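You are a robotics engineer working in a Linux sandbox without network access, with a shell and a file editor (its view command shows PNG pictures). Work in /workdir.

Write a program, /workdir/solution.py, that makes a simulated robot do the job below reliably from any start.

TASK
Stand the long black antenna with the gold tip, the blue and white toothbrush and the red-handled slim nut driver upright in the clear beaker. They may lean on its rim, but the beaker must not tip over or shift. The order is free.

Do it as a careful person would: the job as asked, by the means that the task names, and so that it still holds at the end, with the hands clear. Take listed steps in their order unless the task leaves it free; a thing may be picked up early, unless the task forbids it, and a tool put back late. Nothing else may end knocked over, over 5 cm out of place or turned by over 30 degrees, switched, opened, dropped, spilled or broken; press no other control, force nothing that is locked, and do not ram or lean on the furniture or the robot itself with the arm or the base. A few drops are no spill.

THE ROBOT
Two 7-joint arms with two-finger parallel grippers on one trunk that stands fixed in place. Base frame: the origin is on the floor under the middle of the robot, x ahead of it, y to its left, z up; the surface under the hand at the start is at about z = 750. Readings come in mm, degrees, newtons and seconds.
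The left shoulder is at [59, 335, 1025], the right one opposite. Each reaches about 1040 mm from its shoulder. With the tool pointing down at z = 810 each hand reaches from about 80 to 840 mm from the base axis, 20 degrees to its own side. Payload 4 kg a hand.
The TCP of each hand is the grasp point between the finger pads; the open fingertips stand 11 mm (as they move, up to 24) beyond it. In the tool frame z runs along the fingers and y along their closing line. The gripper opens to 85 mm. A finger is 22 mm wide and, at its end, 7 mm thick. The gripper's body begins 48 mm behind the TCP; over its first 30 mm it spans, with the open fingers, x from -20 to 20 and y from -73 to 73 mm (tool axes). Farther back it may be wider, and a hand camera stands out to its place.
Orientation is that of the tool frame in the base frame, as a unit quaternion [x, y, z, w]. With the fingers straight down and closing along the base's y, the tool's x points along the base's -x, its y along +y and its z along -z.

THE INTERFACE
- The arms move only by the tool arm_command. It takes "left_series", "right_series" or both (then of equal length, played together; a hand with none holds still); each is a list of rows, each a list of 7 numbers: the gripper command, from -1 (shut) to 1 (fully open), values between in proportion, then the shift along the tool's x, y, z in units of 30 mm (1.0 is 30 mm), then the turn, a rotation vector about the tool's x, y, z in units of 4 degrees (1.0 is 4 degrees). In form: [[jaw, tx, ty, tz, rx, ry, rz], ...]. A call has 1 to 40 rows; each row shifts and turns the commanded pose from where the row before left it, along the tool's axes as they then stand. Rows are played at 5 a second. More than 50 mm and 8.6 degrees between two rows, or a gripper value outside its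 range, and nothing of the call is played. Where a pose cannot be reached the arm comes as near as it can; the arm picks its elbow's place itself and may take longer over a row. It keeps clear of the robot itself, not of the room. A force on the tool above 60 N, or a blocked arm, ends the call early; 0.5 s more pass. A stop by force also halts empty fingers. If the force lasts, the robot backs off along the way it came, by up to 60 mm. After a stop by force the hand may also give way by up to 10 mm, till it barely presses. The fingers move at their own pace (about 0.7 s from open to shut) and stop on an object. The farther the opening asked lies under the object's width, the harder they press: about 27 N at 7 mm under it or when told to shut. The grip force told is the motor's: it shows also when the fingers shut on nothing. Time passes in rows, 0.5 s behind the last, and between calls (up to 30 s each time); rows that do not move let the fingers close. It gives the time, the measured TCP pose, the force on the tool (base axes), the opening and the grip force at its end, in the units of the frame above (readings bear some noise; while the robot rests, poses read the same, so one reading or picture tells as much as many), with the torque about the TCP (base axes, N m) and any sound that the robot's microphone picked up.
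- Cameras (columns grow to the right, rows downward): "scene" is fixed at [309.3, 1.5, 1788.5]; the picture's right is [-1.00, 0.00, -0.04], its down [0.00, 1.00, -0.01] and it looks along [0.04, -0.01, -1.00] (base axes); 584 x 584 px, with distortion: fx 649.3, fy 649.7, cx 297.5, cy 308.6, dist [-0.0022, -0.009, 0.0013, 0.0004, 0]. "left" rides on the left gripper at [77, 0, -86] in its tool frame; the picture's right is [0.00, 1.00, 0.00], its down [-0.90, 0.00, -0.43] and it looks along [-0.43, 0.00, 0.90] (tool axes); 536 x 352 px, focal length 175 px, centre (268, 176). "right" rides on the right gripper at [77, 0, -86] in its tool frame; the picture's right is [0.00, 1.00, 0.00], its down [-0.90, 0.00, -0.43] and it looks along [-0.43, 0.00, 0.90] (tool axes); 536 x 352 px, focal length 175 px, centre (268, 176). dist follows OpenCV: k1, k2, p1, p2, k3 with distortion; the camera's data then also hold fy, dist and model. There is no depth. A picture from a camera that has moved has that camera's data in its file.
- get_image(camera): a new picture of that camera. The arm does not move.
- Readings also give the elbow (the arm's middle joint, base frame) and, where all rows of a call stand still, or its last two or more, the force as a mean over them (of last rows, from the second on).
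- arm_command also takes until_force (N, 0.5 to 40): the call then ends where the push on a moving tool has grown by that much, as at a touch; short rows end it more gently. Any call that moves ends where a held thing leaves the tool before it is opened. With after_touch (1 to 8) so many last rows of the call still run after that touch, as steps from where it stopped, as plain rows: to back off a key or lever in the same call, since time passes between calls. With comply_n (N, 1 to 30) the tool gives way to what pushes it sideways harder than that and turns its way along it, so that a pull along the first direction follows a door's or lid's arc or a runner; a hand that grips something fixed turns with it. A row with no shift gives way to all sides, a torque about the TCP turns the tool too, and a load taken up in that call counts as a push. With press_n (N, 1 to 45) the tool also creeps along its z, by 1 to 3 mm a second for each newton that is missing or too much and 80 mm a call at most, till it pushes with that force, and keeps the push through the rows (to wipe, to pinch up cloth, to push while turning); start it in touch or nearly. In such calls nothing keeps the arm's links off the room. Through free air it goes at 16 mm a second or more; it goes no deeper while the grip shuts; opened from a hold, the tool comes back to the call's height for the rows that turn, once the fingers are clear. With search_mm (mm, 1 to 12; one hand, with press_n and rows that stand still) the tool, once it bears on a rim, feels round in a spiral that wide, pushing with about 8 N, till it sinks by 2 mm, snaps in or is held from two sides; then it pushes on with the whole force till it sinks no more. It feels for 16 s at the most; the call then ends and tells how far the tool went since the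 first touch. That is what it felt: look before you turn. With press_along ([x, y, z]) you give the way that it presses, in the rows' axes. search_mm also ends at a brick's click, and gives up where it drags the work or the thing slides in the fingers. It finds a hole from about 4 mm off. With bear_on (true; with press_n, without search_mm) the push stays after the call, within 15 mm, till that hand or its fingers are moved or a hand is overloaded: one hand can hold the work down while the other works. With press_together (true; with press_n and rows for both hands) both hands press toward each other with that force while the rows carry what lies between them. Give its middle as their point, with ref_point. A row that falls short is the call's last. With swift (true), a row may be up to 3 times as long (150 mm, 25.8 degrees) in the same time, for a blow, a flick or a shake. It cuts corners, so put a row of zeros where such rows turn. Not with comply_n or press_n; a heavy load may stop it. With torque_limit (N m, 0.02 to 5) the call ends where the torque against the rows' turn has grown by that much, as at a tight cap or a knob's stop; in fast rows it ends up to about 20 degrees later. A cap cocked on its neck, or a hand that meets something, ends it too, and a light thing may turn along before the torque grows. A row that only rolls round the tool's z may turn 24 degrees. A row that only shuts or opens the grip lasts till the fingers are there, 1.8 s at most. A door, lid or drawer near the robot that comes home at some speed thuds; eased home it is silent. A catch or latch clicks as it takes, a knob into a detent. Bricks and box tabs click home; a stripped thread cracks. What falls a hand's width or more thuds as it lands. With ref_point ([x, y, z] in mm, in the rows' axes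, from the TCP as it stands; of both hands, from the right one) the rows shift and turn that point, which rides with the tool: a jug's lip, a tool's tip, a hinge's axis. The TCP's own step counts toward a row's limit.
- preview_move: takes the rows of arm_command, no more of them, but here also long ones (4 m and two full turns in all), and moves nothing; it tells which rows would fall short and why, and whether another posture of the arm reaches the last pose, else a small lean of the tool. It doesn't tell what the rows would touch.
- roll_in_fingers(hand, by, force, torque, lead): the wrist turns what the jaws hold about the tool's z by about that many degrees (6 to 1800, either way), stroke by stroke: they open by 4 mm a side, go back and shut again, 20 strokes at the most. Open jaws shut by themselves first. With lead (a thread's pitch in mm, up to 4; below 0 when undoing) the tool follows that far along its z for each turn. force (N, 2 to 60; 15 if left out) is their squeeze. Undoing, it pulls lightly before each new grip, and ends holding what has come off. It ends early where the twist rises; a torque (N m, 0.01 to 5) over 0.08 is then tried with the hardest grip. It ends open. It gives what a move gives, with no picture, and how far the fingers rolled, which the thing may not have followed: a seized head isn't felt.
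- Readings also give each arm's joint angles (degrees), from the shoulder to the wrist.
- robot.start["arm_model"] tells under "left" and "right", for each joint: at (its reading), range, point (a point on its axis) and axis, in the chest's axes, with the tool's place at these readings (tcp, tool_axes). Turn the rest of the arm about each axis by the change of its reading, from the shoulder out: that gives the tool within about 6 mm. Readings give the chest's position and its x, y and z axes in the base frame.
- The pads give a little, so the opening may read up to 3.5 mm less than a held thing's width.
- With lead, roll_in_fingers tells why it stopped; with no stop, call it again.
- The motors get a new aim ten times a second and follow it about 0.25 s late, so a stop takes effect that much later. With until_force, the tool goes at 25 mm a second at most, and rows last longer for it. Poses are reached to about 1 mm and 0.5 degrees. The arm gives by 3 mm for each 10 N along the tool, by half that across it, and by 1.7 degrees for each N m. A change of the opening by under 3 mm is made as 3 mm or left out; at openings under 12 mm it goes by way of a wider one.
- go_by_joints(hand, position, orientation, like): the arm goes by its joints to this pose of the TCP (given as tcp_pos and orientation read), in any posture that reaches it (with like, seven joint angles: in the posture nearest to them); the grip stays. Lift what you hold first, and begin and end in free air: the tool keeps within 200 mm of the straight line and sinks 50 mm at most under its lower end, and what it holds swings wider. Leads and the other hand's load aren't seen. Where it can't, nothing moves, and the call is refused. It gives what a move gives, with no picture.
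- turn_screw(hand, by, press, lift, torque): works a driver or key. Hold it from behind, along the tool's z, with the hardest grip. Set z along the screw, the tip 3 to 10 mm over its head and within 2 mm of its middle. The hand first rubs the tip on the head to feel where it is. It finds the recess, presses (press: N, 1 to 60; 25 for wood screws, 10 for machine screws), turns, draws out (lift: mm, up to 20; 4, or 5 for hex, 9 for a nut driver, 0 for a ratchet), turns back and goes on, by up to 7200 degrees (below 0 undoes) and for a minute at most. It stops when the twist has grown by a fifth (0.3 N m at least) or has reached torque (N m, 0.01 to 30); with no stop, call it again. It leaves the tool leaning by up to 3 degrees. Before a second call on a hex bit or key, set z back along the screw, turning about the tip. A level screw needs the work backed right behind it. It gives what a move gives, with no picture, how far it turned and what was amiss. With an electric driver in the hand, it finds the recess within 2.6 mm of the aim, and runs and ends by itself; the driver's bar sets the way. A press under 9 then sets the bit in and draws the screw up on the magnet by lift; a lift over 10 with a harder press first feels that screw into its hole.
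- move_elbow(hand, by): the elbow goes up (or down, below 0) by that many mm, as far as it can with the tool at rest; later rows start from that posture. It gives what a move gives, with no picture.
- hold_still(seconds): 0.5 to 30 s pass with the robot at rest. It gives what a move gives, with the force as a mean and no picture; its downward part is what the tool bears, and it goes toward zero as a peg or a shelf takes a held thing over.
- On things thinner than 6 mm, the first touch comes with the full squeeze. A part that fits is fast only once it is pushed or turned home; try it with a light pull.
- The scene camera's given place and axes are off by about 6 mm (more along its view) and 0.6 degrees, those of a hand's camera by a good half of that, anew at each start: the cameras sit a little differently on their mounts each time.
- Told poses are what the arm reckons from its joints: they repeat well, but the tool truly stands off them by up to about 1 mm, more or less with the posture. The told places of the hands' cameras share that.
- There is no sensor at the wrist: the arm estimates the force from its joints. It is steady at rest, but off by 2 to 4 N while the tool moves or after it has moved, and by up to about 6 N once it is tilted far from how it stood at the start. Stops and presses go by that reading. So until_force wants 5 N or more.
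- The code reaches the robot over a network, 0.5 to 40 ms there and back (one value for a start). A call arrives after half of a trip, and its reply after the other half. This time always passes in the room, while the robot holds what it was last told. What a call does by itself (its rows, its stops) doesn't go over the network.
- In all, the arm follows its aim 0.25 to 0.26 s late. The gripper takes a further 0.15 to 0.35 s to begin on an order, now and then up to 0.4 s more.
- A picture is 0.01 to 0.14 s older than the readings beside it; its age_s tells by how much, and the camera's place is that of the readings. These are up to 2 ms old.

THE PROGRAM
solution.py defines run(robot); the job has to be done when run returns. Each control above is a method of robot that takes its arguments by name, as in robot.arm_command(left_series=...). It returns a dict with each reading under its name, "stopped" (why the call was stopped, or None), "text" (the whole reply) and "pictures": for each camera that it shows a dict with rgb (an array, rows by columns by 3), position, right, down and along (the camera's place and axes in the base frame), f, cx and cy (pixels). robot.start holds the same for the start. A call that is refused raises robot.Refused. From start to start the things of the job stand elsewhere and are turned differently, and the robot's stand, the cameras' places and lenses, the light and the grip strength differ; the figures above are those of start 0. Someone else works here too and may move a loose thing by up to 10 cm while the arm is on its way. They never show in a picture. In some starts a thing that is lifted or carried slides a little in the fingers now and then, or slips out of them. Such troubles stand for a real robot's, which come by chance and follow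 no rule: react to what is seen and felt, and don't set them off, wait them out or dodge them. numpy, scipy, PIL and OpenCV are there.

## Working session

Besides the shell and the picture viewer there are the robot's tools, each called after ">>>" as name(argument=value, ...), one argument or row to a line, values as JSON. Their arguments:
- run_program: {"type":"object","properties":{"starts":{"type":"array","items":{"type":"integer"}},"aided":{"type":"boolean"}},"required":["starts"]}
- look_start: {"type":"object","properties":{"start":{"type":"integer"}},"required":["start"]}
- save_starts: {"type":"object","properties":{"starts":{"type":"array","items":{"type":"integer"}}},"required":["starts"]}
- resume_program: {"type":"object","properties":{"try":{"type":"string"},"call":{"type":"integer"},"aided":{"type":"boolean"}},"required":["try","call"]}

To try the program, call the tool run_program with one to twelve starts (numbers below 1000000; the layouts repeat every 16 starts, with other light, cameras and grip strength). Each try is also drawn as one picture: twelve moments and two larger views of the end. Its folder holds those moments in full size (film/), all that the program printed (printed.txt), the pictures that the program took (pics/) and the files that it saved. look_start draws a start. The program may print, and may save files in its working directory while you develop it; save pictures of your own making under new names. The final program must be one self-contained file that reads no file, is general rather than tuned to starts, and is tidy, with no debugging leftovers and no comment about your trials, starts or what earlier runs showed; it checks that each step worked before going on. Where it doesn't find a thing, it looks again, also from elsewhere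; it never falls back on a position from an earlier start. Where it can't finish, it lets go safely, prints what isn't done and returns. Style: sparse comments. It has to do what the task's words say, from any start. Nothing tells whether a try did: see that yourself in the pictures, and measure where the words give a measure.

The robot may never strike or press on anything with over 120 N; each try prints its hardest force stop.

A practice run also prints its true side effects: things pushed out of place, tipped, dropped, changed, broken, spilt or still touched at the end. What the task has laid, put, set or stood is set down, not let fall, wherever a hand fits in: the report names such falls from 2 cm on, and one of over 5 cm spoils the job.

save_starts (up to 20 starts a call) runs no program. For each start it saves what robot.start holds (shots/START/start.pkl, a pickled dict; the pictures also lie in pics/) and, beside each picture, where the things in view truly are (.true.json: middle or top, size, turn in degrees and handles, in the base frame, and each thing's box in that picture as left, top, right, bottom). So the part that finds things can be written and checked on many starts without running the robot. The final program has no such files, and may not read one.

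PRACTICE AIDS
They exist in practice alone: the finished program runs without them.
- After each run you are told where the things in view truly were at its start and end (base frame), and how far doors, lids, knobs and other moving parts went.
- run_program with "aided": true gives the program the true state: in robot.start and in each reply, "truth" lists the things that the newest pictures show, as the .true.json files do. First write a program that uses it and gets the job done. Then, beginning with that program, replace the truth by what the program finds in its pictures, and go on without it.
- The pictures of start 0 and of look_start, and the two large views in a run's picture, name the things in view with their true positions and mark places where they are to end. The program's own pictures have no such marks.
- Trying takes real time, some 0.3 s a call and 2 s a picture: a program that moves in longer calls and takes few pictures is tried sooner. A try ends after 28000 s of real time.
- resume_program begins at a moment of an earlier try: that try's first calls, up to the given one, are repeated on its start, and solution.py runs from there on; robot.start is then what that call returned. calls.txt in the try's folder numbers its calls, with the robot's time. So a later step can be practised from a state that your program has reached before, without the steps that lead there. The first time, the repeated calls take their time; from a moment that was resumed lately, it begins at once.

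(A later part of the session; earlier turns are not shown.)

```bash
cd /workdir && cat dev/p6_job.py
```

```text
# ---------------------------------------------------------------- the job

Held = namedtuple("Held", "item hand hold grasp")


class Job:
    SWEEP = [(400, -80), (400, 220), (400, -380), (650, 200), (650, -150), (450, 480), (620, -480)]

    def __init__(self, robot):
        self.robot, self.body = robot, Body(robot)
        self.world = World(self.body)
        self.mounts = {camera: np.eye(4) for camera in HANDS + ("scene",)}
        self.finger_views = {hand: [] for hand in HANDS}
        self.held, self.missed_from = None, []

    # Getting about

    def travel(self, hand, q):
        body, world = self.body, self.world
        solid, risk = grown(world.obstacles(), 12), world.drop_risk(body.load[hand])
        try:
            body.travel(hand, q, [solid, world.halo()], risk, self.check_grip)
        except Barred:
            body.travel(hand, q, [solid, grown(world.halo(), -30)], risk, self.check_grip)

    def park(self, hand):
        parked = self.world.parked
        if np.abs(self.body.joints(hand) - parked[hand]).max() < rad(5):
            return
        try:
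            self.travel(hand, parked[hand])
        except Barred:
            self.travel(OTHER[hand], parked[OTHER[hand]])
            self.travel(hand, parked[hand])

    def rise(self, hand):
        T = self.body.tool(hand)
        if T[2, 3] < TABLE + LIFT + 20 and T[2, 2] < -0.7:
            self.body.line(hand, shifted(T, (TABLE + LIFT + 25 - T[2, 3]) * UP))

    # Looking

    def look(self, camera, picture=None):
        body, hidden = self.body, []
        picture = picture or self.robot.get_image(camera=camera)["pictures"][camera]
        for hand in HANDS:
            links, gripper = body.arms[hand].spheres(body.joints(hand), gripper_spheres(min(body.width(hand), 85)))
            hidden += [gripper] if hand == camera else [links, gripper]
        view = View(picture, np.vstack(hidden), self.mounts[camera])
        if camera in HANDS and body.width(camera) > 84 and len(self.finger_views[camera]) < 8:
            self.finger_views[camera].append(view)
            mount, sharpness = fit_mount(self.finger_views[camera], body.tool(camera))
            if sharpness > 0.6:
                self.mounts[camera], view.pose = mount, view.told @ mount
        self.world.note_bare(view)
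        return view

    def aim(self, hand, q):
        self.travel(hand, q)
        if self.body.opening[hand] < 85:
            self.body.grip(hand, 85)

    def inspect(self, target, elevations=(90, 70, 55), distances=(215, 270, 340), first=None, cost=None):
        """A view of the target from a free hand, or None where neither gets there."""
        body, world = self.body, self.world
        hands = [hand for hand in HANDS if not self.held or self.held.hand != hand]
        for hand in sorted(hands, key=lambda hand: (hand != first, -body.arms[hand].side * target[1])):
            q = world.lookout(hand, target, elevations, distances, world.beside_parked(hand), cost)
            if q is not None:
                self.park(OTHER[hand])
                self.aim(hand, q)
                return self.look(hand)
        return None

    def overviews(self, views):
        if views:
            yield views
        for hand in HANDS:
            self.park(hand)
        yield [self.look(camera) for camera in self.mounts]
        for x, y in self.SWEEP:
            view = self.inspect(np.array([x, y, TABLE]), distances=(330, 280, 380))
            if view:
                yield [view]

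    def recognise(self, view, thing, near=None):
        """The thing's pose if this close view shows it beyond doubt, or shows it well enough where it is expected."""
        if near is not None:
            rating, T = rated([view], thing.edges, refit([view], thing, near, 4))
            return T if rating > 0.5 * thing.clear.rating else None
        rating, T = max(search(view, thing), key=lambda f: f[0])
        return T if rating > thing.clear.rating and evenness(view, thing, T) > thing.clear.evenness else None

    def size_up(self, item, view):
        """For a dropped item: the best pose in this view and one more from aside, flat or propped, as (rating, pose)."""
        rating, flat = max(search(view, item), key=lambda f: f[0])
        if rating < 0.5 * item.clear.rating:
            return 0, flat
        spot = item.middle(flat)

        def cost(tools):
            along = unit(place(tools, CAMERA[None])[:, 0] - spot) @ flat[:3, 0]
            return 4 * along ** 2 + self.world.sight_cost(tools, place(flat, item.spheres[::3, :3]), self.world.obstacles())

        aside = self.inspect(spot, (50, 60), cost=cost)
        if not aside:
            return rating * (self.recognise(view, item) is not None), flat
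        views = [view, aside]
        rating, T = fit_resting(views, item, flat)
        flat = fit_lying(views, item, flat)
        if not item.propped(T) or agreement(views, item.edges, flat) > rating - 0.06:
            rating, T = max(rating, agreement(views, item.edges, flat)), flat
        self.world.dropped[item] = views
        return rating, T

    def locate(self, thing, views=()):
        """The thing's pose on the table and a close view of it, from wider and wider searches."""
        dismissed = []
        for group in self.overviews(views):
            for rating, T in leads(group, thing)[:3]:
                spot = thing.middle(T)
                if rating < 0.17 or sum(norm(spot - p) < 30 for p in dismissed) > 1:
                    continue
                for _ in range(3):
                    again = any(norm(spot - p) < 30 for p in dismissed)
                    view = self.inspect(spot, (60, 75, 90)) if again else self.inspect(spot)
                    T = view and self.recognise(view, thing)
                    if view and thing in self.world.dropped:
                        rating, resting = self.size_up(thing, view)
                        if rating > (0.5 if T is not None else 0.8) * thing.clear.rating:
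                            return resting, view
                    if T is None:
                        break
                    if norm(thing.middle(T) - spot) < 30:
                        return T, view
                    spot = thing.middle(T)
                dismissed.append(spot)
        raise Missing(f"the {thing.name} was not found")

    def survey(self, first):
        """Two views of the beaker and what stands in it, across each other."""
        world, views = self.world, []
        target = world.beaker[:3, 3] + (85 if world.unsure or world.standing else 45) * UP

        def cost(tools):
            eyes = place(tools, CAMERA[None])[:, 0]
            way = unit((eyes - target) * (1, 1, 0))
            alike = sum(4 * (way @ unit((view.pose[:3, 3] - target) * (1, 1, 0))) ** 2 for view in views)
            in_vain = sum(2 * (norm(eyes - eye, axis=1) < 120) for eye in self.missed_from)
            end_on = sum(short_of(-np.abs(unit(eyes - target) @ T[:3, 0]), -0.78, 0.1) for T in world.standing.values())
            sights = [world.sight_cost(tools, place(world.beaker @ T, item.spheres[8::2, :3]), world.upright_things(item))
                      for item, T in world.standing.items()]
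            return alike + in_vain + end_on + np.mean(sights or [world.sight_cost(tools, target[None], NOTHING)], 0)

        for hand in (first, OTHER[first]):
            view = self.inspect(target, (50, 62, 40, 32), (240, 290, 350), hand, cost)
            views += [view] if view else []
        if not views:
            raise Trouble("no hand can look at the beaker")
        return views

    def find_beaker(self, views=()):
        world = self.world
        world.beaker, top = self.locate(BEAKER, views)
        views = self.survey("right")
        world.beaker = fit_beaker([top] + views, world.beaker)
        self.check_contents(views)

    def check_beaker(self, first="right"):
        """Makes sure of where the beaker is and of what stands in it, looking twice if something is missing."""
        world = self.world
        for _ in range(2):
            expected, views = set(world.standing), self.survey(first)
            rating, T = rated(views, BEAKER.edges, fit_beaker(views, world.beaker))
            if rating < BEAKER_SEEN:
                world.unsure = True
                self.find_beaker(views)
            else:
                world.beaker = T if norm(T - world.beaker) > 3 else (T + world.beaker) / 2
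                self.check_contents(views)
            if expected.issubset(world.standing):
                break

    def check_contents(self, views):
        """Finds each item that was let go over the beaker in it, or notes it as lost."""
        world = self.world
        upright = [view.for_upright() for view in views]
        for item, T in world.standing.items():
            world.standing[item] = fit_standing(upright, item, world.beaker, T)[1]
        for item in (item for item in ITEMS if item in world.standing or item in world.lost):
            rest = [view.without(grown(world.upright_things(but=item), 1)) for view in upright]
            guesses = [world.standing.pop(item), None] if item in world.standing else [None]
            rating, T = max((fit_standing(rest, item, world.beaker, guess) for guess in guesses), key=lambda f: f[0])
            if presence(views, item, world.beaker @ T, rating) > item.clear.presence:
                world.standing[item] = T
                world.lost.discard(item)
            else:
                world.lost.add(item)
                world.dropped[item] = ()
        world.unsure = False
        self.missed_from = self.missed_from + [view.pose[:3, 3] for view in views] if world.lost else []

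    # Taking an item

    def holding(self):
        item, hand = self.held[:2]
        return 2 < self.body.width(hand) < 2 * item.profile[:, 3].max() + 3

    def check_grip(self):
        if self.held and not self.holding():
            raise Slip(f"the {self.held.item.name} is not in the fingers")

    def set_hold(self, hold):
        self.held = self.held._replace(hold=hold)
        self.body.load[self.held.hand] = grown(place_spheres(hold, self.held.item.spheres[::2]), 3)

    def let_go(self, *spreads):
        item, hand = self.held[:2]
        self.body.grip(hand, *(self.body.width(hand) + np.array(spreads)))
        self.held, self.body.load[hand] = None, NOTHING

    def find_again(self, item, hand):
        self.rise(hand)
        self.world.lying[item] = self.locate(item, [self.look(hand)])[0]

    def pick(self, item, plan):
        """Closes the fingers on the lying item; False where it turns out to lie elsewhere."""
        body, world, hand = self.body, self.world, plan.hand
        self.park(OTHER[hand])
        body.grip(hand, item.width(plan.settings[0]) + SPREAD)
        self.travel(hand, plan.joints)
        for height, tolerance in ((35, 15), (10, 8), (None, 7)):
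            view, expected = self.look(hand), world.lying.pop(item)
            T = self.recognise(view, item, expected)
            if T is None or item.apart(T, expected) > tolerance:
                self.find_again(item, hand)
                return False
            world.lying[item] = T = T if height else expected
            G = grasp_pose(item, T, *plan.settings)
            if height and (body.line(hand, shifted(G, height * UP), 15) or body.miss(hand, shifted(G, height * UP)) > 4):
                raise Trouble(f"the {hand} hand did not get down to the {item.name}")
        if body.line(hand, shifted(G, -1.5 * UP), step=1.5, until_force=6):
            body.line(hand, shifted(body.tool(hand), 0.5 * UP))
        del world.lying[item]
        if body.tool(hand)[2, 3] > G[2, 3] + 4:
            raise Trouble(f"the fingers landed on something beside the {item.name}")
        body.grip(hand, 0)
        G = body.tool(hand)
        hold = inverse(G) @ T
        self.held = Held(item, hand, None, G)
        self.set_hold(shifted(hold, -EY * place(hold, item.centre([plan.settings[0]]))[0, 1]))
        self.check_grip()
        return True

    def lift(self):
        item, hand, hold, G = self.held
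        aside = self.world.way_clear(item, G @ hold, G)
        for by in ([2.5 * UP, aside + 2.5 * UP] if aside.any() else []) + [aside + 15 * UP]:
            self.body.line(hand, shifted(G, by), step=6)
            self.check_grip()
        self.rise(hand)
        self.check_grip()

    def lay_down(self):
        """Lays the held item on open table, to be taken afresh."""
        item, hand, hold, _ = self.held
        way = self.world.laying(item, hand, hold)
        if not way:
            raise Trouble(f"no place to lay the {item.name} down")
        self.park(OTHER[hand])
        self.travel(hand, way[1])
        if not self.body.line(hand, shifted(way[0], 10 * UP), step=5, until_force=10):
            self.body.line(hand, shifted(way[0], -4 * UP), step=1.5, until_force=6)
        self.let_go(6, SPREAD)
        self.find_again(item, hand)

    # Standing it in the beaker

    def watch(self, track, joints, eyes_tried):
        """Brings the free hand's camera to where it sees the held item and the beaker from the side."""
        item, hand, hold, _ = self.held
        body, world = self.body, self.world
        holder = np.vstack([body.other(OTHER[hand], q) for q in joints])
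        stages = np.array([body.tool(hand) @ hold, track[0], track[2]])
        points, holders = place(stages, item.spheres[::2, :3]), stages @ inverse(hold)
        hidden = [grown(np.vstack([place_spheres(T, gripper_spheres(8)), world.upright_things()]), 4) for T in holders]
        target = points.mean((0, 1)) - 45 * UP

        def cost(tools):
            eyes = place(tools, CAMERA[None])[:, 0]
            askew = 1 - np.abs(unit((eyes - target) * (1, 1, 0)) @ holders[1, :3, 1])
            sight = np.mean([world.sight_cost(tools, *stage) for stage in zip(points, hidden)], 0)
            return sight + 2 * askew + sum(norm(eyes - eye, axis=1) < 100 for eye in eyes_tried)

        q = world.lookout(OTHER[hand], target, (40, 28, 52), (280, 330, 390), holder, cost)
        if q is None:
            raise Trouble(f"the {OTHER[hand]} hand cannot look at the {item.name}")
        self.aim(OTHER[hand], q)
        eyes_tried.append(place(body.tool(OTHER[hand]), CAMERA[None])[0])

    def check_hold(self, outside):
        """Updates how the item sits in the fingers and where the beaker is; False where either is in doubt."""
        item, hand, hold, _ = self.held
        body, world = self.body, self.world
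        self.check_grip()
        view, expected = self.look(OTHER[hand]), body.tool(hand) @ hold
        rating, beaker = rated([view], BEAKER.edges, fit_beaker([view], world.beaker, 2))
        if rating < BEAKER_SEEN or norm(beaker - world.beaker) > 6:
            world.unsure = True
            return False
        view = view.trued(BEAKER.middle(beaker), BEAKER.middle(world.beaker))
        for other, T in world.standing.items():
            rest = np.vstack([world.upright_things(but=other), place_spheres(expected, item.spheres)])
            if has_moved(view.for_upright().without(grown(rest, 2)), other, world.beaker, T):
                world.unsure = True
                return False
        things = world.upright_things()
        in_front = (things[:, :2] - item.middle(expected)[:2]) @ unit(view.pose[:2, 3] - world.beaker[:2, 3]) > 0
        views = [view.for_upright().without(things[in_front])]
        pivot = item.centre(place(inverse(hold), UP[None] * (fingertip(8.0) - item.rest))[0, 0])
        rating, T = fit_held(views, item, expected, pivot)
        if outside and rating < 1.5 * UPRIGHT_SEEN:
            found = fit_held(views, item, expected, pivot, wide=True)
            rating, T = found if found[0] > rating + 0.08 else (rating, T)
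        if rating > max(rated(views, item.edges, expected)[0] + (0.03 if outside else 0.08), UPRIGHT_SEEN):
            self.set_hold(inverse(body.tool(hand)) @ T)
        return rating > UPRIGHT_SEEN or not outside

    def approach(self, eyes_tried):
        """Brings the held item beside the beaker and looks it over; its track into the beaker, or None."""
        item, hand, hold, _ = self.held
        body, world = self.body, self.world
        slots = world.slots(item)
        way = world.insertion(item, hand, hold, slots, body.joints(hand), world.beside_parked(hand))
        if not way:
            raise Trouble(f"no way into the beaker for the {item.name}")
        self.park(OTHER[hand])
        self.travel(hand, way[2][0])
        self.watch(*way[1:], eyes_tried)
        if not self.check_hold(outside=True):
            return None
        way = world.insertion(item, hand, self.held.hold, slots, body.joints(hand), body.other(hand), body.tool(hand))
        return way and inverse(world.beaker) @ way[1]

    def bring(self, T, step, **options):
        """Moves the held item's foot straight to a pose in the beaker's frame; True where it got there."""
        _, hand, hold, _ = self.held
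        goal = self.world.beaker @ T @ inverse(hold)
        stopped = self.body.line(hand, goal, step, step / 2 + 0.5, hold[:3, 3], **options)
        self.check_grip()
        return not stopped and self.body.miss(hand, goal) < 4

    def in_beaker_frame(self):
        return inverse(self.world.beaker) @ self.body.tool(self.held.hand) @ self.held.hold

    def lower(self, track):
        """Follows the track down to the beaker's floor; False where something is amiss on the way."""
        item = self.held.item
        for T, step, options in ((track[0], 20, {}), (track[2], 4, {"until_force": 8})):
            if not self.bring(T, step, **options) or not self.check_hold(outside=not options):
                return False
            error = item.apart(self.in_beaker_frame(), T)
            if error > 20 or (error > 2 and not self.bring(T, 4)):
                return False
        if not self.bring(track[4], 4, until_force=8) or not self.bring(track[5], 2):
            return False
        if not self.bring(shifted(track[5], -HOVER * UP - 1.5 * track[5, :3, 0]), 0.8, until_force=5):
            self.bring(shifted(self.in_beaker_frame(), 0.4 * UP), 1)
        return True

    def back_out(self):
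        T = self.in_beaker_frame()
        if norm(T[:2, 3]) < RIM_OUTER + 25 and T[2, 3] < RIM_Z + 30 and T[2, 0] > 0.7:
            self.bring(shifted(T, T[:3, 0] * (RIM_Z + 35 - T[2, 3]) / T[2, 0]), 8)

    def insert(self):
        item, hand = self.held[:2]
        body, world, eyes_tried = self.body, self.world, []
        for _ in range(4):
            track = self.approach(eyes_tried)
            if track is not None and self.lower(track):
                break
            self.back_out()
            if world.unsure or world.standing:
                self.check_beaker()
        else:
            raise Trouble(f"the {item.name} did not get into the beaker")
        world.standing[item], world.unsure = shifted(track[5], -HOVER * UP), True
        self.let_go(4, 9, RELEASE)
        body.line(hand, body.tool(hand) @ pose(np.eye(3), -RETREAT * UP), step=10)
        self.check_beaker(OTHER[hand])

    # The whole job

    def stand(self, item):
        world = self.world
        if item not in world.lying:
            # A lost item that is not found on the table is looked for in the beaker again.
            world.unsure = item in world.lost
            world.lying[item] = self.locate(item)[0]
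            world.lost.discard(item)
            world.unsure = False
        world.arrange()
        plan = not item.propped(world.lying[item]) and world.plan(item, world.slots(item), world.grasps(item))
        grasp = plan or world.any_grasp(item)
        if not grasp:
            del world.lying[item]
            raise Trouble(f"no way to take the {item.name}")
        try:
            if self.pick(item, grasp):
                self.lift()
                self.insert() if plan else self.lay_down()
        except (Trouble, self.robot.Refused):
            world.tried.append((item, grasp.hand, grasp.settings))
            raise

    def free_hands(self):
        """Gets both hands empty and into free air."""
        if self.held and self.holding():
            self.back_out()
            self.rise(self.held.hand)
            self.lay_down()
        elif self.held:
            self.world.lost.add(self.held.item)
            self.world.dropped[self.held.item] = ()
            self.world.unsure = True
            self.let_go(RELEASE)
        for hand in HANDS:
            self.rise(hand)

    def attempt(self, step, *arguments):
        """Runs a step and gives what set it back, if anything."""
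        try:
            step(*arguments)
        except (Trouble, self.robot.Refused) as why:
            print(f"Setback: {why}")
            return why
        return None

    def take_stock(self, views):
        world = self.world
        if world.beaker is None:
            self.find_beaker(views)
        for item in ITEMS:
            if item not in world.lying and item not in world.standing:
                world.lying[item] = self.locate(item, views)[0]

    def advance(self, item):
        self.free_hands()
        if self.world.beaker is None:
            self.find_beaker()
        elif self.world.unsure:
            self.check_beaker()
        if item not in self.world.standing:
            self.stand(item)

    def work(self):
        world, tries = self.world, dict.fromkeys(ITEMS, 0.0)
        self.attempt(self.take_stock, [self.look(name, self.robot.start["pictures"][name]) for name in self.mounts])
        while todo := [item for item in ITEMS if (item not in world.standing or world.unsure) and tries[item] < 12]:
            item = min(todo, key=lambda item: (item in world.standing, tries[item] // 4))
            tries[item] += {Slip: 0.4, Missing: 4}.get(type(self.attempt(self.advance, item)), 1)
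        self.attempt(self.free_hands)
        for hand in HANDS:
            self.attempt(self.park, hand)
        missing = [item.name for item in ITEMS if item not in world.standing]
        print("Not done, not seen standing in the beaker: " + ", ".join(missing) if missing else
              "All three stand in the beaker.")


def run(robot):
    Job(robot).work()
```

>>> run_program(
  starts=[316,317,318,319,320,321,322,323,324,325,326,327],
)

```text
start 316: the program ran to its end; ended at 551 s after 222 calls; force stops 0; side effects: none; picture: runs/025_start316/film.png
truly, at the start (base frame, mm): toothbrush middle [538.0, -105.0, 758.0], turned 123.0 degrees; beaker middle [388.0, -222.0, 785.0], turned 117.0 degrees; nut driver middle [257.0, 188.0, 759.0], turned -26.0 degrees; long antenna middle [622.0, 144.0, 755.0], turned -27.0 degrees; front right bare motor middle [612.0, -284.0, 771.0], turned to -0.0 degrees (shut 0.0, open 360.0); sponge middle [340.0, -380.0, 766.0]; dish cloth middle [399.0, 520.0, 751.0], its own corners [[534.0, 681.0, 751.0], [240.0, 654.0, 752.0], [262.0, 361.0, 751.0], [560.0, 383.0, 752.0]], 100% lying open; third head strap link middle [670.0, -90.0, 762.0], turned to -0.0 degrees (shut -60.0, open 60.0); second head strap link middle [683.0, -119.0, 762.0], turned to -0.0 degrees (shut -60.0, open 60.0)
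truly, at the end (base frame, mm): toothbrush middle [355.0, -206.0, 839.0], turned 170.0 degrees; beaker middle [388.0, -222.0, 785.0], turned 117.0 degrees; nut driver middle [389.0, -232.0, 831.0], turned 72.0 degrees; long antenna middle [434.0, -209.0, 854.0], turned -164.0 degrees; cleaning dish middle [340.0, -530.0, 763.0], turned 180.0 degrees; pliers middle [372.0, -680.0, 758.0], turned -100.0 degrees; dish cloth middle [399.0, 520.0, 751.0], its own corners [[534.0, 681.0, 751.0], [240.0, 654.0, 752.0], [262.0, 361.0, 751.0], [560.0, 383.0, 752.0]], 100% lying open; sponge middle [340.0, -380.0, 766.0]
truly, parts that move: front right bare motor turns from 0 (shut) to 360 (open) degrees: -0 at the start, -0 to -0 on the way, -0 at the end; third head strap link turns from -60 (shut) to 60 (open) degrees: -0 at the start, -0 to -0 on the way, -0 at the end; second head strap link turns from -60 (shut) to 60 (open) degrees: -0 at the start, -0 to -0 on the way, -0 at the end; first head strap link turns from -60 (shut) to 60 (open) degrees: -0 at the start, -0 to -0 on the way, -0 at the end; front left bare motor turns from 0 (shut) to 360 (open) degrees: 0 at the start, 0 to 0 on the way, 0 at the end; rear right bare motor turns from 0 (shut) to 360 (open) degrees: -0 at the start, -0 to -0 on the way, -0 at the end; fourth head strap link turns from -60 (shut) to 60 (open) degrees: -0 at the start, -0 to -0 on the way, -0 at the end; rear left bare motor turns from 0 (shut) to 360 (open) degrees: 0 at the start, 0 to 0 on the way, 0 at the end
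All three stand in the beaker.

start 317: the program ran to its end; ended at 1160 s after 526 calls; force stops 0; side effects: none; picture: runs/025_start317/film.png
truly, at the start (base frame, mm): toothbrush middle [588.0, 42.0, 758.0], turned -180.0 degrees; beaker middle [362.0, 16.0, 785.0], turned 74.0 degrees; nut driver middle [375.0, 313.0, 759.0], turned -175.0 degrees; long antenna middle [586.0, 256.0, 755.0], turned -143.0 degrees; dish cloth middle [399.0, 570.0, 751.0], its own corners [[534.0, 731.0, 751.0], [240.0, 704.0, 752.0], [262.0, 411.0, 751.0], [560.0, 433.0, 752.0]], 100% lying open
truly, at the end (base frame, mm): toothbrush middle [387.0, -1.0, 840.0], turned 2.0 degrees; beaker middle [361.0, 19.0, 785.0], turned 74.0 degrees; nut driver middle [353.0, 45.0, 821.0], turned 112.0 degrees; long antenna middle [325.0, -6.0, 855.0], turned 41.0 degrees; pliers middle [372.0, -630.0, 758.0], turned -100.0 degrees; cleaning dish middle [340.0, -480.0, 763.0], turned 180.0 degrees; dish cloth middle [399.0, 570.0, 751.0], its own corners [[534.0, 731.0, 751.0], [240.0, 704.0, 752.0], [262.0, 411.0, 751.0], [560.0, 433.0, 752.0]], 100% lying open; sponge middle [340.0, -330.0, 766.0]
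truly, parts that move: front right bare motor turns from 0 (shut) to 360 (open) degrees: -0 at the start, -0 to -0 on the way, -0 at the end; second head strap link turns from -60 (shut) to 60 (open) degrees: -0 at the start, -0 to -0 on the way, -0 at the end; third head strap link turns from -60 (shut) to 60 (open) degrees: -0 at the start, -0 to -0 on the way, -0 at the end; first head strap link turns from -60 (shut) to 60 (open) degrees: -0 at the start, -0 to -0 on the way, -0 at the end; fourth head strap link turns from -60 (shut) to 60 (open) degrees: -0 at the start, -0 to -0 on the way, -0 at the end; rear right bare motor turns from 0 (shut) to 360 (open) degrees: -0 at the start, -0 to -0 on the way, -0 at the end; front left bare motor turns from 0 (shut) to 360 (open) degrees: 0 at the start, 0 to 0 on the way, 0 at the end; fifth head strap link turns from -60 (shut) to 60 (open) degrees: -0 at the start, -0 to -0 on the way, -0 at the end
Setback: the nut driver is not in the fingers
Setback: the nut driver is not in the fingers
Setback: the antenna is not in the fingers
All three stand in the beaker.

start 318: the program ran to its end; ended at 776 s after 329 calls; force stops 0; side effects: none; picture: runs/025_start318/film.png
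truly, at the start (base frame, mm): toothbrush middle [435.0, -207.0, 758.0], turned 64.0 degrees; beaker middle [281.0, -243.0, 785.0], turned 23.0 degrees; nut driver middle [618.0, 44.0, 759.0], turned -145.0 degrees; long antenna middle [358.0, 29.0, 755.0], turned 10.0 degrees; sponge middle [340.0, -380.0, 766.0]; front right bare motor middle [612.0, -284.0, 771.0], turned to -0.0 degrees (shut 0.0, open 360.0); cleaning dish middle [340.0, -530.0, 763.0], turned -180.0 degrees; front left bare motor middle [663.0, -442.0, 771.0], turned to 0.0 degrees (shut 0.0, open 360.0); bare quadcopter middle [716.0, -338.0, 780.0], turned -162.0 degrees
truly, at the end (base frame, mm): toothbrush middle [252.0, -234.0, 834.0], turned -179.0 degrees; beaker middle [282.0, -243.0, 785.0], turned 22.0 degrees; nut driver middle [278.0, -257.0, 831.0], turned -129.0 degrees; long antenna middle [327.0, -253.0, 854.0], turned 177.0 degrees; cleaning dish middle [340.0, -530.0, 763.0], turned -180.0 degrees; pliers middle [372.0, -680.0, 758.0], turned -100.0 degrees; dish cloth middle [399.0, 520.0, 751.0], its own corners [[533.0, 681.0, 751.0], [239.0, 654.0, 752.0], [262.0, 361.0, 751.0], [560.0, 384.0, 752.0]], 100% lying open; sponge middle [340.0, -380.0, 766.0]
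truly, parts that move: front right bare motor turns from 0 (shut) to 360 (open) degrees: -0 at the start, -0 to -0 on the way, -0 at the end; front left bare motor turns from 0 (shut) to 360 (open) degrees: 0 at the start, 0 to 0 on the way, 0 at the end; second head strap link turns from -60 (shut) to 60 (open) degrees: -0 at the start, -0 to -0 on the way, -0 at the end; third head strap link turns from -60 (shut) to 60 (open) degrees: -0 at the start, -0 to -0 on the way, -0 at the end; first head strap link turns from -60 (shut) to 60 (open) degrees: -0 at the start, -0 to -0 on the way, -0 at the end; rear right bare motor turns from 0 (shut) to 360 (open) degrees: -0 at the start, -0 to -0 on the way, -0 at the end; fourth head strap link turns from -60 (shut) to 60 (open) degrees: -0 at the start, -0 to -0 on the way, -0 at the end; fifth head strap link turns from -60 (shut) to 60 (open) degrees: -0 at the start, -0 to -0 on the way, -0 at the end
Setback: no free way for the right arm
All three stand in the beaker.

start 319: the program ran to its end; ended at 536 s after 221 calls; force stops 0; side effects: none; picture: runs/025_start319/film.png
truly, at the start (base frame, mm): toothbrush middle [486.0, -168.0, 758.0], turned -106.0 degrees; beaker middle [308.0, -47.0, 785.0], turned 121.0 degrees; nut driver middle [368.0, 93.0, 759.0], turned -94.0 degrees; long antenna middle [586.0, 119.0, 755.0], turned -117.0 degrees; third head strap link middle [670.0, 110.0, 762.0], turned to -0.0 degrees (shut -60.0, open 60.0); fourth head strap link middle [691.0, 136.0, 762.0], turned to -0.0 degrees (shut -60.0, open 60.0); sponge middle [340.0, -180.0, 766.0]; second head strap link middle [683.0, 81.0, 762.0], turned to -0.0 degrees (shut -60.0,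 open 60.0); fifth head strap link middle [726.0, 143.0, 762.0], turned to -0.0 degrees (shut -60.0, open 60.0); spiral cable wrap middle [708.0, 98.0, 756.0], turned 112.0 degrees; first head strap link middle [709.0, 66.0, 762.0], turned to -0.0 degrees (shut -60.0, open 60.0); front right bare motor middle [612.0, -84.0, 771.0], turned to -0.0 degrees (shut 0.0, open 360.0); cleaning dish middle [340.0, -330.0, 763.0], turned 180.0 degrees; seventh head strap link middle [788.0, 148.0, 761.0], turned to -0.0 degrees (shut -60.0, open 60.0); front left bare motor middle [663.0, -242.0, 771.0], turned to 0.0 degrees (shut 0.0, open 360.0); eighth head strap link middle [822.0, 179.0, 762.0], turned to -0.0 degrees (shut -60.0, open 60.0)
truly, at the end (base frame, mm): toothbrush middle [290.0, -16.0, 839.0], turned 129.0 degrees; beaker middle [308.0, -47.0, 785.0], turned 121.0 degrees; nut driver middle [303.0, -60.0, 831.0], turned 106.0 degrees; long antenna middle [354.0, -55.0, 854.0], turned -178.0 degrees; alcohol bottle middle [440.0, -700.0, 824.0], turned 150.0 degrees; pliers middle [372.0, -480.0, 758.0], turned -100.0 degrees; cleaning dish middle [340.0, -330.0, 763.0], turned 180.0 degrees; third right small parts cabinet drawer middle [354.0, -955.0, 852.0], slid to 0.0 (shut 0.0, open 125.0); insulating tape middle [580.0, -680.0, 759.0], turned 180.0 degrees
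truly, parts that move: third head strap link turns from -60 (shut) to 60 (open) degrees: -0 at the start, -0 to -0 on the way, -0 at the end; fourth head strap link turns from -60 (shut) to 60 (open) degrees: -0 at the start, -0 to -0 on the way, -0 at the end; second head strap link turns from -60 (shut) to 60 (open) degrees: -0 at the start, -0 to -0 on the way, -0 at the end; fifth head strap link turns from -60 (shut) to 60 (open) degrees: -0 at the start, -0 to -0 on the way, -0 at the end; first head strap link turns from -60 (shut) to 60 (open) degrees: -0 at the start, -0 to -0 on the way, -0 at the end; front right bare motor turns from 0 (shut) to 360 (open) degrees: -0 at the start, -0 to -0 on the way, -0 at the end; seventh head strap link turns from -60 (shut) to 60 (open) degrees: -0 at the start, -0 to -0 on the way, -0 at the end; front left bare motor turns from 0 (shut) to 360 (open) degrees: 0 at the start, 0 to 0 on the way, 0 at the end
All three stand in the beaker.

start 320: the program ran to its end; ended at 1314 s after 563 calls; force stops 0; side effects: none; picture: runs/025_start320/film.png
truly, at the start (base frame, mm): toothbrush middle [336.0, 83.0, 758.0], turned -79.0 degrees; beaker middle [333.0, -63.0, 785.0], turned 81.0 degrees; nut driver middle [517.0, -124.0, 759.0], turned -83.0 degrees; long antenna middle [619.0, 91.0, 755.0], turned 97.0 degrees; front right bare motor middle [612.0, -284.0, 771.0], turned to -0.0 degrees (shut 0.0, open 360.0); sponge middle [340.0, -380.0, 766.0]; third head strap link middle [670.0, -90.0, 762.0], turned to -0.0 degrees (shut -60.0, open 60.0); second head strap link middle [683.0, -119.0, 762.0], turned to -0.0 degrees (shut -60.0, open 60.0); fourth head strap link middle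 [691.0, -64.0, 762.0], turned to -0.0 degrees (shut -60.0, open 60.0); first head strap link middle [709.0, -134.0, 762.0], turned to -0.0 degrees (shut -60.0, open 60.0); spiral cable wrap middle [708.0, -102.0, 756.0], turned 112.0 degrees; fifth head strap link middle [726.0, -57.0, 762.0], turned to -0.0 degrees (shut -60.0, open 60.0)
truly, at the end (base frame, mm): toothbrush middle [317.0, -33.0, 829.0], turned 100.0 degrees; beaker middle [330.0, -66.0, 785.0], turned 84.0 degrees; nut driver middle [341.0, -59.0, 831.0], turned 3.0 degrees; long antenna middle [365.0, -95.0, 855.0], turned 150.0 degrees; cleaning dish middle [340.0, -530.0, 763.0], turned 180.0 degrees; pliers middle [372.0, -680.0, 758.0], turned -100.0 degrees; dish cloth middle [399.0, 520.0, 751.0], its own corners [[534.0, 681.0, 751.0], [240.0, 654.0, 752.0], [262.0, 361.0, 751.0], [560.0, 383.0, 752.0]], 100% lying open; sponge middle [340.0, -380.0, 766.0]
truly, parts that move: front right bare motor turns from 0 (shut) to 360 (open) degrees: -0 at the start, -4.4 to -0 on the way, -0.2 at the end; third head strap link turns from -60 (shut) to 60 (open) degrees: -0 at the start, -0 to -0 on the way, -0 at the end; second head strap link turns from -60 (shut) to 60 (open) degrees: -0 at the start, -0 to -0 on the way, -0 at the end; fourth head strap link turns from -60 (shut) to 60 (open) degrees: -0 at the start, -0 to -0 on the way, -0 at the end; first head strap link turns from -60 (shut) to 60 (open) degrees: -0 at the start, -0 to -0 on the way, -0 at the end; fifth head strap link turns from -60 (shut) to 60 (open) degrees: -0 at the start, -0 to -0 on the way, -0 at the end; sixth head strap link turns from -60 (shut) to 60 (open) degrees: -0 at the start, -0 to -0 on the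 way, -0 at the end; seventh head strap link turns from -60 (shut) to 60 (open) degrees: -0 at the start, -0 to -0 on the way, -0 at the end
Setback: the nut driver is not in the fingers
Setback: the nut driver is not in the fingers
Setback: the nut driver is not in the fingers
Setback: the fingers landed on something beside the nut driver
Setback: the fingers landed on something beside the nut driver
Setback: the right hand did not get down to the nut driver
Setback: the nut driver is not in the fingers
All three stand in the beaker.

start 321: the program ran to its end; ended at 913 s after 403 calls; force stops 0; side effects: none; picture: runs/025_start321/film.png
truly, at the start (base frame, mm): toothbrush middle [503.0, -220.0, 758.0], turned -121.0 degrees; beaker middle [413.0, -16.0, 785.0], turned 115.0 degrees; nut driver middle [673.0, 69.0, 759.0], turned 97.0 degrees; long antenna middle [471.0, 284.0, 755.0], turned 9.0 degrees; sponge middle [340.0, -380.0, 766.0]; front right bare motor middle [612.0, -284.0, 771.0], turned to -0.0 degrees (shut 0.0, open 360.0); third head strap link middle [670.0, -90.0, 762.0], turned to -0.0 degrees (shut -60.0, open 60.0); second head strap link middle [683.0, -119.0, 762.0], turned to -0.0 degrees (shut -60.0, open 60.0)
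truly, at the end (base frame, mm): toothbrush middle [446.0, -15.0, 843.0], turned 10.0 degrees; beaker middle [412.0, -18.0, 785.0], turned 115.0 degrees; nut driver middle [401.0, -30.0, 831.0], turned 21.0 degrees; long antenna middle [413.0, 7.0, 858.0], turned -70.0 degrees; cleaning dish middle [340.0, -530.0, 763.0], turned 180.0 degrees; pliers middle [372.0, -680.0, 758.0], turned -100.0 degrees; dish cloth middle [399.0, 520.0, 751.0], its own corners [[534.0, 681.0, 751.0], [240.0, 654.0, 752.0], [262.0, 361.0, 751.0], [560.0, 383.0, 752.0]], 100% lying open; sponge middle [340.0, -380.0, 766.0]
truly, parts that move: front right bare motor turns from 0 (shut) to 360 (open) degrees: -0 at the start, -0 to -0 on the way, -0 at the end; third head strap link turns from -60 (shut) to 60 (open) degrees: -0 at the start, -0 to -0 on the way, -0 at the end; second head strap link turns from -60 (shut) to 60 (open) degrees: -0 at the start, -0 to -0 on the way, -0 at the end; fourth head strap link turns from -60 (shut) to 60 (open) degrees: -0 at the start, -0 to -0 on the way, -0 at the end; first head strap link turns from -60 (shut) to 60 (open) degrees: -0 at the start, -0 to -0 on the way, -0 at the end; fifth head strap link turns from -60 (shut) to 60 (open) degrees: -0 at the start, -0 to -0 on the way, -0 at the end; sixth head strap link turns from -60 (shut) to 60 (open) degrees: -0 at the start, -0 to -0 on the way, -0 at the end; rear right bare motor turns from 0 (shut) to 360 (open) degrees: -0 at the start, -0 to -0 on the way, -0 at the end
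Setback: the nut driver did not get into the beaker
Setback: the nut driver is not in the fingers
All three stand in the beaker.

start 322: the program ran to its end; ended at 510 s after 211 calls; force stops 0; side effects: none; picture: runs/025_start322/film.png
truly, at the start (base frame, mm): toothbrush middle [402.0, 83.0, 758.0], turned 76.0 degrees; beaker middle [429.0, -93.0, 785.0], turned 153.0 degrees; nut driver middle [592.0, 25.0, 759.0], turned 64.0 degrees; long antenna middle [454.0, 268.0, 755.0], turned -161.0 degrees; front right bare motor middle [612.0, -284.0, 771.0], turned to -0.0 degrees (shut 0.0, open 360.0); third head strap link middle [670.0, -90.0, 762.0], turned to -0.0 degrees (shut -60.0, open 60.0); second head strap link middle [683.0, -119.0, 762.0], turned to -0.0 degrees (shut -60.0, open 60.0); first head strap link middle [709.0, -134.0, 762.0], turned to -0.0 degrees (shut -60.0, open 60.0); fourth head strap link middle [691.0, -64.0, 762.0], turned to -0.0 degrees (shut -60.0, open 60.0); spiral cable wrap middle [708.0, -102.0, 756.0], turned 112.0 degrees; fifth head strap link middle [726.0, -57.0, 762.0], turned to -0.0 degrees (shut -60.0, open 60.0); rear right bare motor middle [754.0, -238.0, 771.0], turned to -0.0 degrees (shut 0.0, open 360.0); bare quadcopter middle [715.0, -338.0, 780.0], turned -162.0 degrees; sixth head strap link middle [758.0, -62.0, 762.0], turned to -0.0 degrees (shut -60.0, open 60.0); sponge middle [340.0, -380.0, 766.0]; goggles power button middle [839.0, -153.0, 814.0], slid to -0.0 (shut 0.0, open 2.0)
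truly, at the end (base frame, mm): toothbrush middle [401.0, -74.0, 842.0], turned 150.0 degrees; beaker middle [429.0, -93.0, 785.0], turned 153.0 degrees; nut driver middle [435.0, -106.0, 831.0], turned -21.0 degrees; long antenna middle [475.0, -84.0, 853.0], turned -167.0 degrees; cleaning dish middle [340.0, -530.0, 763.0], turned 180.0 degrees; pliers middle [372.0, -680.0, 758.0], turned -100.0 degrees; dish cloth middle [399.0, 520.0, 751.0], its own corners [[534.0, 681.0, 751.0], [240.0, 654.0, 752.0], [262.0, 361.0, 751.0], [560.0, 383.0, 752.0]], 100% lying open; sponge middle [340.0, -380.0, 766.0]
truly, parts that move: front right bare motor turns from 0 (shut) to 360 (open) degrees: -0 at the start, -0 to -0 on the way, -0 at the end; third head strap link turns from -60 (shut) to 60 (open) degrees: -0 at the start, -0 to -0 on the way, -0 at the end; second head strap link turns from -60 (shut) to 60 (open) degrees: -0 at the start, -0 to -0 on the way, -0 at the end; first head strap link turns from -60 (shut) to 60 (open) degrees: -0 at the start, -0 to -0 on the way, -0 at the end; fourth head strap link turns from -60 (shut) to 60 (open) degrees: -0 at the start, -0 to -0 on the way, -0 at the end; fifth head strap link turns from -60 (shut) to 60 (open) degrees: -0 at the start, -0 to -0 on the way, -0 at the end; rear right bare motor turns from 0 (shut) to 360 (open) degrees: -0 at the start, -0 to -0 on the way, -0 at the end; sixth head strap link turns from -60 (shut) to 60 (open) degrees: -0 at the start, -0 to -0 on the way, -0 at the end
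All three stand in the beaker.

start 323: the program ran to its end; ended at 562 s after 238 calls; force stops 0; side effects: none; picture: runs/025_start323/film.png
truly, at the start (base frame, mm): toothbrush middle [609.0, -67.0, 758.0], turned 129.0 degrees; beaker middle [513.0, -434.0, 785.0], turned -4.0 degrees; nut driver middle [259.0, 22.0, 759.0], turned -83.0 degrees; long antenna middle [373.0, -132.0, 755.0], turned -22.0 degrees; sponge middle [340.0, -380.0, 766.0]; cleaning dish middle [340.0, -530.0, 763.0], turned -180.0 degrees; front left bare motor middle [663.0, -442.0, 771.0], turned to 0.0 degrees (shut 0.0, open 360.0); front right bare motor middle [612.0, -284.0, 771.0], turned to -0.0 degrees (shut 0.0, open 360.0)
truly, at the end (base frame, mm): toothbrush middle [478.0, -437.0, 842.0], turned -173.0 degrees; beaker middle [513.0, -434.0, 785.0], turned -4.0 degrees; nut driver middle [523.0, -445.0, 831.0], turned 35.0 degrees; long antenna middle [540.0, -396.0, 854.0], turned -122.0 degrees; cleaning dish middle [340.0, -530.0, 763.0], turned -180.0 degrees; pliers middle [372.0, -680.0, 758.0], turned -100.0 degrees; dish cloth middle [399.0, 520.0, 751.0], its own corners [[533.0, 681.0, 751.0], [239.0, 654.0, 752.0], [262.0, 361.0, 751.0], [560.0, 384.0, 752.0]], 100% lying open; sponge middle [340.0, -380.0, 766.0]; lid middle [440.0, -900.0, 893.0], turned 150.0 degrees; alcohol bottle middle [440.0, -900.0, 824.0], turned 150.0 degrees
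truly, parts that move: front left bare motor turns from 0 (shut) to 360 (open) degrees: 0 at the start, 0 to 0 on the way, 0 at the end; front right bare motor turns from 0 (shut) to 360 (open) degrees: -0 at the start, -0 to -0 on the way, -0 at the end; rear left bare motor turns from 0 (shut) to 360 (open) degrees: 0 at the start, 0 to 0 on the way, 0 at the end; rear right bare motor turns from 0 (shut) to 360 (open) degrees: -0 at the start, -0 to -0 on the way, -0 at the end; first head strap link turns from -60 (shut) to 60 (open) degrees: -0 at the start, -0 to -0 on the way, -0 at the end; second head strap link turns from -60 (shut) to 60 (open) degrees: -0 at the start, -0 to -0 on the way, -0 at the end; third head strap link turns from -60 (shut) to 60 (open) degrees: -0 at the start, -0 to -0 on the way, -0 at the end; fourth head strap link turns from -60 (shut) to 60 (open) degrees: -0 at the start, -0 to -0 on the way, -0 at the end
All three stand in the beaker.

start 324: the program ran to its end; ended at 539 s after 235 calls; force stops 0; side effects: none; picture: runs/025_start324/film.png
truly, at the start (base frame, mm): toothbrush middle [606.0, -10.0, 758.0], turned -21.0 degrees; beaker middle [602.0, -115.0, 785.0], turned 134.0 degrees; nut driver middle [478.0, 239.0, 759.0], turned -109.0 degrees; long antenna middle [324.0, 289.0, 755.0], turned -166.0 degrees; dish cloth middle [399.0, 520.0, 751.0], its own corners [[534.0, 681.0, 751.0], [240.0, 654.0, 752.0], [262.0, 361.0, 751.0], [560.0, 383.0, 752.0]], 100% lying open; front right bare motor middle [612.0, -284.0, 771.0], turned to -0.0 degrees (shut 0.0, open 360.0); third head strap link middle [670.0, -90.0, 762.0], turned to -0.0 degrees (shut -60.0, open 60.0); second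 head strap link middle [683.0, -119.0, 762.0], turned to -0.0 degrees (shut -60.0, open 60.0); fourth head strap link middle [691.0, -64.0, 762.0], turned to -0.0 degrees (shut -60.0, open 60.0); first head strap link middle [709.0, -134.0, 762.0], turned to -0.0 degrees (shut -60.0, open 60.0); sponge middle [340.0, -380.0, 766.0]; spiral cable wrap middle [708.0, -102.0, 756.0], turned 112.0 degrees; fifth head strap link middle [726.0, -57.0, 762.0], turned to -0.0 degrees (shut -60.0, open 60.0); rear right bare motor middle [754.0, -238.0, 771.0], turned to -0.0 degrees (shut 0.0, open 360.0); sixth head strap link middle [758.0, -62.0, 762.0], turned to -0.0 degrees (shut -60.0, open 60.0)
truly, at the end (base frame, mm): toothbrush middle [631.0, -135.0, 839.0], turned -26.0 degrees; beaker middle [602.0, -115.0, 785.0], turned 134.0 degrees; nut driver middle [600.0, -102.0, 831.0], turned 164.0 degrees; long antenna middle [556.0, -108.0, 854.0], turned -3.0 degrees; cleaning dish middle [340.0, -530.0, 763.0], turned 180.0 degrees; pliers middle [372.0, -680.0, 758.0], turned -100.0 degrees; dish cloth middle [399.0, 520.0, 751.0], its own corners [[534.0, 681.0, 751.0], [240.0, 654.0, 752.0], [262.0, 361.0, 751.0], [560.0, 383.0, 752.0]], 100% lying open; sponge middle [340.0, -380.0, 766.0]
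truly, parts that move: front right bare motor turns from 0 (shut) to 360 (open) degrees: -0 at the start, -0 to -0 on the way, -0 at the end; third head strap link turns from -60 (shut) to 60 (open) degrees: -0 at the start, -0 to -0 on the way, -0 at the end; second head strap link turns from -60 (shut) to 60 (open) degrees: -0 at the start, -0 to -0 on the way, -0 at the end; fourth head strap link turns from -60 (shut) to 60 (open) degrees: -0 at the start, -0 to -0 on the way, -0 at the end; first head strap link turns from -60 (shut) to 60 (open) degrees: -0 at the start, -0 to -0 on the way, -0 at the end; fifth head strap link turns from -60 (shut) to 60 (open) degrees: -0 at the start, -0 to -0 on the way, -0 at the end; rear right bare motor turns from 0 (shut) to 360 (open) degrees: -0 at the start, -0 to -0 on the way, -0 at the end; sixth head strap link turns from -60 (shut) to 60 (open) degrees: -0 at the start, -0 to -0 on the way, -0 at the end
All three stand in the beaker.

start 325: the program ran to its end; ended at 468 s after 194 calls; force stops 0; side effects: none; picture: runs/025_start325/film.png
truly, at the start (base frame, mm): toothbrush middle [591.0, 10.0, 758.0], turned -35.0 degrees; beaker middle [334.0, -245.0, 785.0], turned -29.0 degrees; nut driver middle [384.0, 29.0, 759.0], turned -45.0 degrees; long antenna middle [467.0, 199.0, 755.0], turned -16.0 degrees; front right bare motor middle [612.0, -284.0, 771.0], turned to -0.0 degrees (shut 0.0, open 360.0); third head strap link middle [670.0, -89.0, 762.0], turned to -0.0 degrees (shut -60.0, open 60.0); sponge middle [340.0, -380.0, 766.0]; fourth head strap link middle [691.0, -63.0, 762.0], turned to -0.0 degrees (shut -60.0, open 60.0); second head strap link middle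 [683.0, -118.0, 762.0], turned to -0.0 degrees (shut -60.0, open 60.0); fifth head strap link middle [726.0, -57.0, 762.0], turned to -0.0 degrees (shut -60.0, open 60.0); first head strap link middle [709.0, -134.0, 762.0], turned to -0.0 degrees (shut -60.0, open 60.0); spiral cable wrap middle [708.0, -102.0, 756.0], turned 112.0 degrees
truly, at the end (base frame, mm): toothbrush middle [313.0, -222.0, 845.0], turned 131.0 degrees; beaker middle [334.0, -245.0, 785.0], turned -29.0 degrees; nut driver middle [333.0, -258.0, 831.0], turned 103.0 degrees; long antenna middle [380.0, -251.0, 854.0], turned 179.0 degrees; cleaning dish middle [340.0, -530.0, 763.0], turned -180.0 degrees; pliers middle [372.0, -680.0, 758.0], turned -100.0 degrees; dish cloth middle [399.0, 520.0, 751.0], its own corners [[533.0, 681.0, 751.0], [239.0, 654.0, 752.0], [262.0, 361.0, 751.0], [560.0, 384.0, 752.0]], 100% lying open; sponge middle [340.0, -380.0, 766.0]; lid middle [440.0, -900.0, 893.0], turned 150.0 degrees; alcohol bottle middle [440.0, -900.0, 824.0], turned 150.0 degrees
truly, parts that move: front right bare motor turns from 0 (shut) to 360 (open) degrees: -0 at the start, -0 to -0 on the way, -0 at the end; third head strap link turns from -60 (shut) to 60 (open) degrees: -0 at the start, -0 to -0 on the way, -0 at the end; fourth head strap link turns from -60 (shut) to 60 (open) degrees: -0 at the start, -0 to -0 on the way, -0 at the end; second head strap link turns from -60 (shut) to 60 (open) degrees: -0 at the start, -0 to -0 on the way, -0 at the end; fifth head strap link turns from -60 (shut) to 60 (open) degrees: -0 at the start, -0 to -0 on the way, -0 at the end; first head strap link turns from -60 (shut) to 60 (open) degrees: -0 at the start, -0 to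 -0 on the way, -0 at the end; rear right bare motor turns from 0 (shut) to 360 (open) degrees: -0 at the start, -0 to -0 on the way, -0 at the end; front left bare motor turns from 0 (shut) to 360 (open) degrees: 0 at the start, 0 to 0 on the way, 0 at the end
All three stand in the beaker.

start 326: the program ran to its end; ended at 540 s after 221 calls; force stops 0; side effects: none; picture: runs/025_start326/film.png
truly, at the start (base frame, mm): toothbrush middle [554.0, 119.0, 758.0], turned 13.0 degrees; beaker middle [588.0, -127.0, 785.0], turned -15.0 degrees; nut driver middle [524.0, -23.0, 759.0], turned -163.0 degrees; long antenna middle [605.0, 256.0, 755.0], turned 32.0 degrees; front right bare motor middle [662.0, -284.0, 771.0], turned to -0.0 degrees (shut 0.0, open 360.0); sponge middle [390.0, -380.0, 766.0]; dish cloth middle [449.0, 520.0, 751.0], its own corners [[584.0, 681.0, 751.0], [290.0, 654.0, 752.0], [312.0, 361.0, 751.0], [610.0, 383.0, 752.0]], 100% lying open; third head strap link middle [720.0, -90.0, 762.0], turned to -0.0 degrees (shut -60.0, open 60.0); second head strap link middle [733.0, -119.0, 762.0], turned to -0.0 degrees (shut -60.0, open 60.0); fourth head strap link middle [741.0, -64.0, 762.0], turned to -0.0 degrees (shut -60.0, open 60.0); first head strap link middle [759.0, -134.0, 762.0], turned to -0.0 degrees (shut -60.0, open 60.0)
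truly, at the end (base frame, mm): toothbrush middle [556.0, -110.0, 842.0], turned 154.0 degrees; beaker middle [588.0, -127.0, 785.0], turned -15.0 degrees; nut driver middle [593.0, -140.0, 831.0], turned 94.0 degrees; long antenna middle [629.0, -106.0, 854.0], turned -152.0 degrees; cleaning dish middle [390.0, -530.0, 763.0], turned 180.0 degrees; pliers middle [422.0, -680.0, 758.0], turned -100.0 degrees; dish cloth middle [449.0, 520.0, 751.0], its own corners [[584.0, 681.0, 751.0], [290.0, 654.0, 752.0], [312.0, 361.0, 751.0], [610.0, 383.0, 752.0]], 100% lying open; sponge middle [390.0, -380.0, 766.0]
truly, parts that move: front right bare motor turns from 0 (shut) to 360 (open) degrees: -0 at the start, -0 to -0 on the way, -0 at the end; third head strap link turns from -60 (shut) to 60 (open) degrees: -0 at the start, -0 to -0 on the way, -0 at the end; second head strap link turns from -60 (shut) to 60 (open) degrees: -0 at the start, -0 to -0 on the way, -0 at the end; fourth head strap link turns from -60 (shut) to 60 (open) degrees: -0 at the start, -0 to -0 on the way, -0 at the end; first head strap link turns from -60 (shut) to 60 (open) degrees: -0 at the start, -0 to -0 on the way, -0 at the end; rear right bare motor turns from 0 (shut) to 360 (open) degrees: -0 at the start, -0 to -0 on the way, -0 at the end; fifth head strap link turns from -60 (shut) to 60 (open) degrees: -0 at the start, -0 to -0 on the way, -0 at the end; sixth head strap link turns from -60 (shut) to 60 (open) degrees: -0 at the start, -0 to -0 on the way, -0 at the end
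All three stand in the beaker.

start 327: the program ran to its end; ended at 616 s after 263 calls; force stops 0; side effects: none; picture: runs/025_start327/film.png
truly, at the start (base frame, mm): toothbrush middle [526.0, -181.0, 758.0], turned -82.0 degrees; beaker middle [344.0, -146.0, 785.0], turned 105.0 degrees; nut driver middle [349.0, -59.0, 759.0], turned -5.0 degrees; long antenna middle [544.0, 218.0, 755.0], turned 59.0 degrees; front right bare motor middle [612.0, -284.0, 771.0], turned to -0.0 degrees (shut 0.0, open 360.0); sponge middle [340.0, -380.0, 766.0]; bare quadcopter middle [715.0, -338.0, 780.0], turned -162.0 degrees; front left bare motor middle [663.0, -442.0, 771.0], turned to 0.0 degrees (shut 0.0, open 360.0); second head strap link middle [683.0, -119.0, 762.0], turned to -0.0 degrees (shut -60.0, open 60.0); third head strap link middle [670.0, -90.0, 762.0], turned to -0.0 degrees (shut -60.0, open 60.0); first head strap link middle [709.0, -134.0, 762.0], turned to -0.0 degrees (shut -60.0, open 60.0); rear right bare motor middle [754.0, -238.0, 771.0], turned to -0.0 degrees (shut 0.0, open 360.0); cleaning dish middle [340.0, -530.0, 763.0], turned 180.0 degrees; spiral cable wrap middle [708.0, -102.0, 756.0], turned 112.0 degrees; fourth head strap link middle [691.0, -64.0, 762.0], turned to -0.0 degrees (shut -60.0, open 60.0); fifth head strap link middle [726.0, -57.0, 762.0], turned to -0.0 degrees (shut -60.0, open 60.0)
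truly, at the end (base frame, mm): toothbrush middle [340.0, -112.0, 840.0], turned 104.0 degrees; beaker middle [344.0, -146.0, 785.0], turned 105.0 degrees; nut driver middle [336.0, -158.0, 831.0], turned -57.0 degrees; long antenna middle [389.0, -162.0, 853.0], turned 158.0 degrees; cleaning dish middle [340.0, -530.0, 763.0], turned 180.0 degrees; pliers middle [372.0, -680.0, 758.0], turned -100.0 degrees; dish cloth middle [399.0, 520.0, 751.0], its own corners [[534.0, 681.0, 751.0], [240.0, 654.0, 752.0], [262.0, 361.0, 751.0], [560.0, 383.0, 752.0]], 100% lying open; sponge middle [340.0, -380.0, 766.0]
truly, parts that move: front right bare motor turns from 0 (shut) to 360 (open) degrees: -0 at the start, -0 to -0 on the way, -0 at the end; front left bare motor turns from 0 (shut) to 360 (open) degrees: 0 at the start, 0 to 0 on the way, 0 at the end; second head strap link turns from -60 (shut) to 60 (open) degrees: -0 at the start, -0 to -0 on the way, -0 at the end; third head strap link turns from -60 (shut) to 60 (open) degrees: -0 at the start, -0 to -0 on the way, -0 at the end; first head strap link turns from -60 (shut) to 60 (open) degrees: -0 at the start, -0 to -0 on the way, -0 at the end; rear right bare motor turns from 0 (shut) to 360 (open) degrees: -0 at the start, -0 to -0 on the way, -0 at the end; fourth head strap link turns from -60 (shut) to 60 (open) degrees: -0 at the start, -0 to -0 on the way, -0 at the end; fifth head strap link turns from -60 (shut) to 60 (open) degrees: -0 at the start, -0 to -0 on the way, -0 at the end
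All three stand in the beaker.
```

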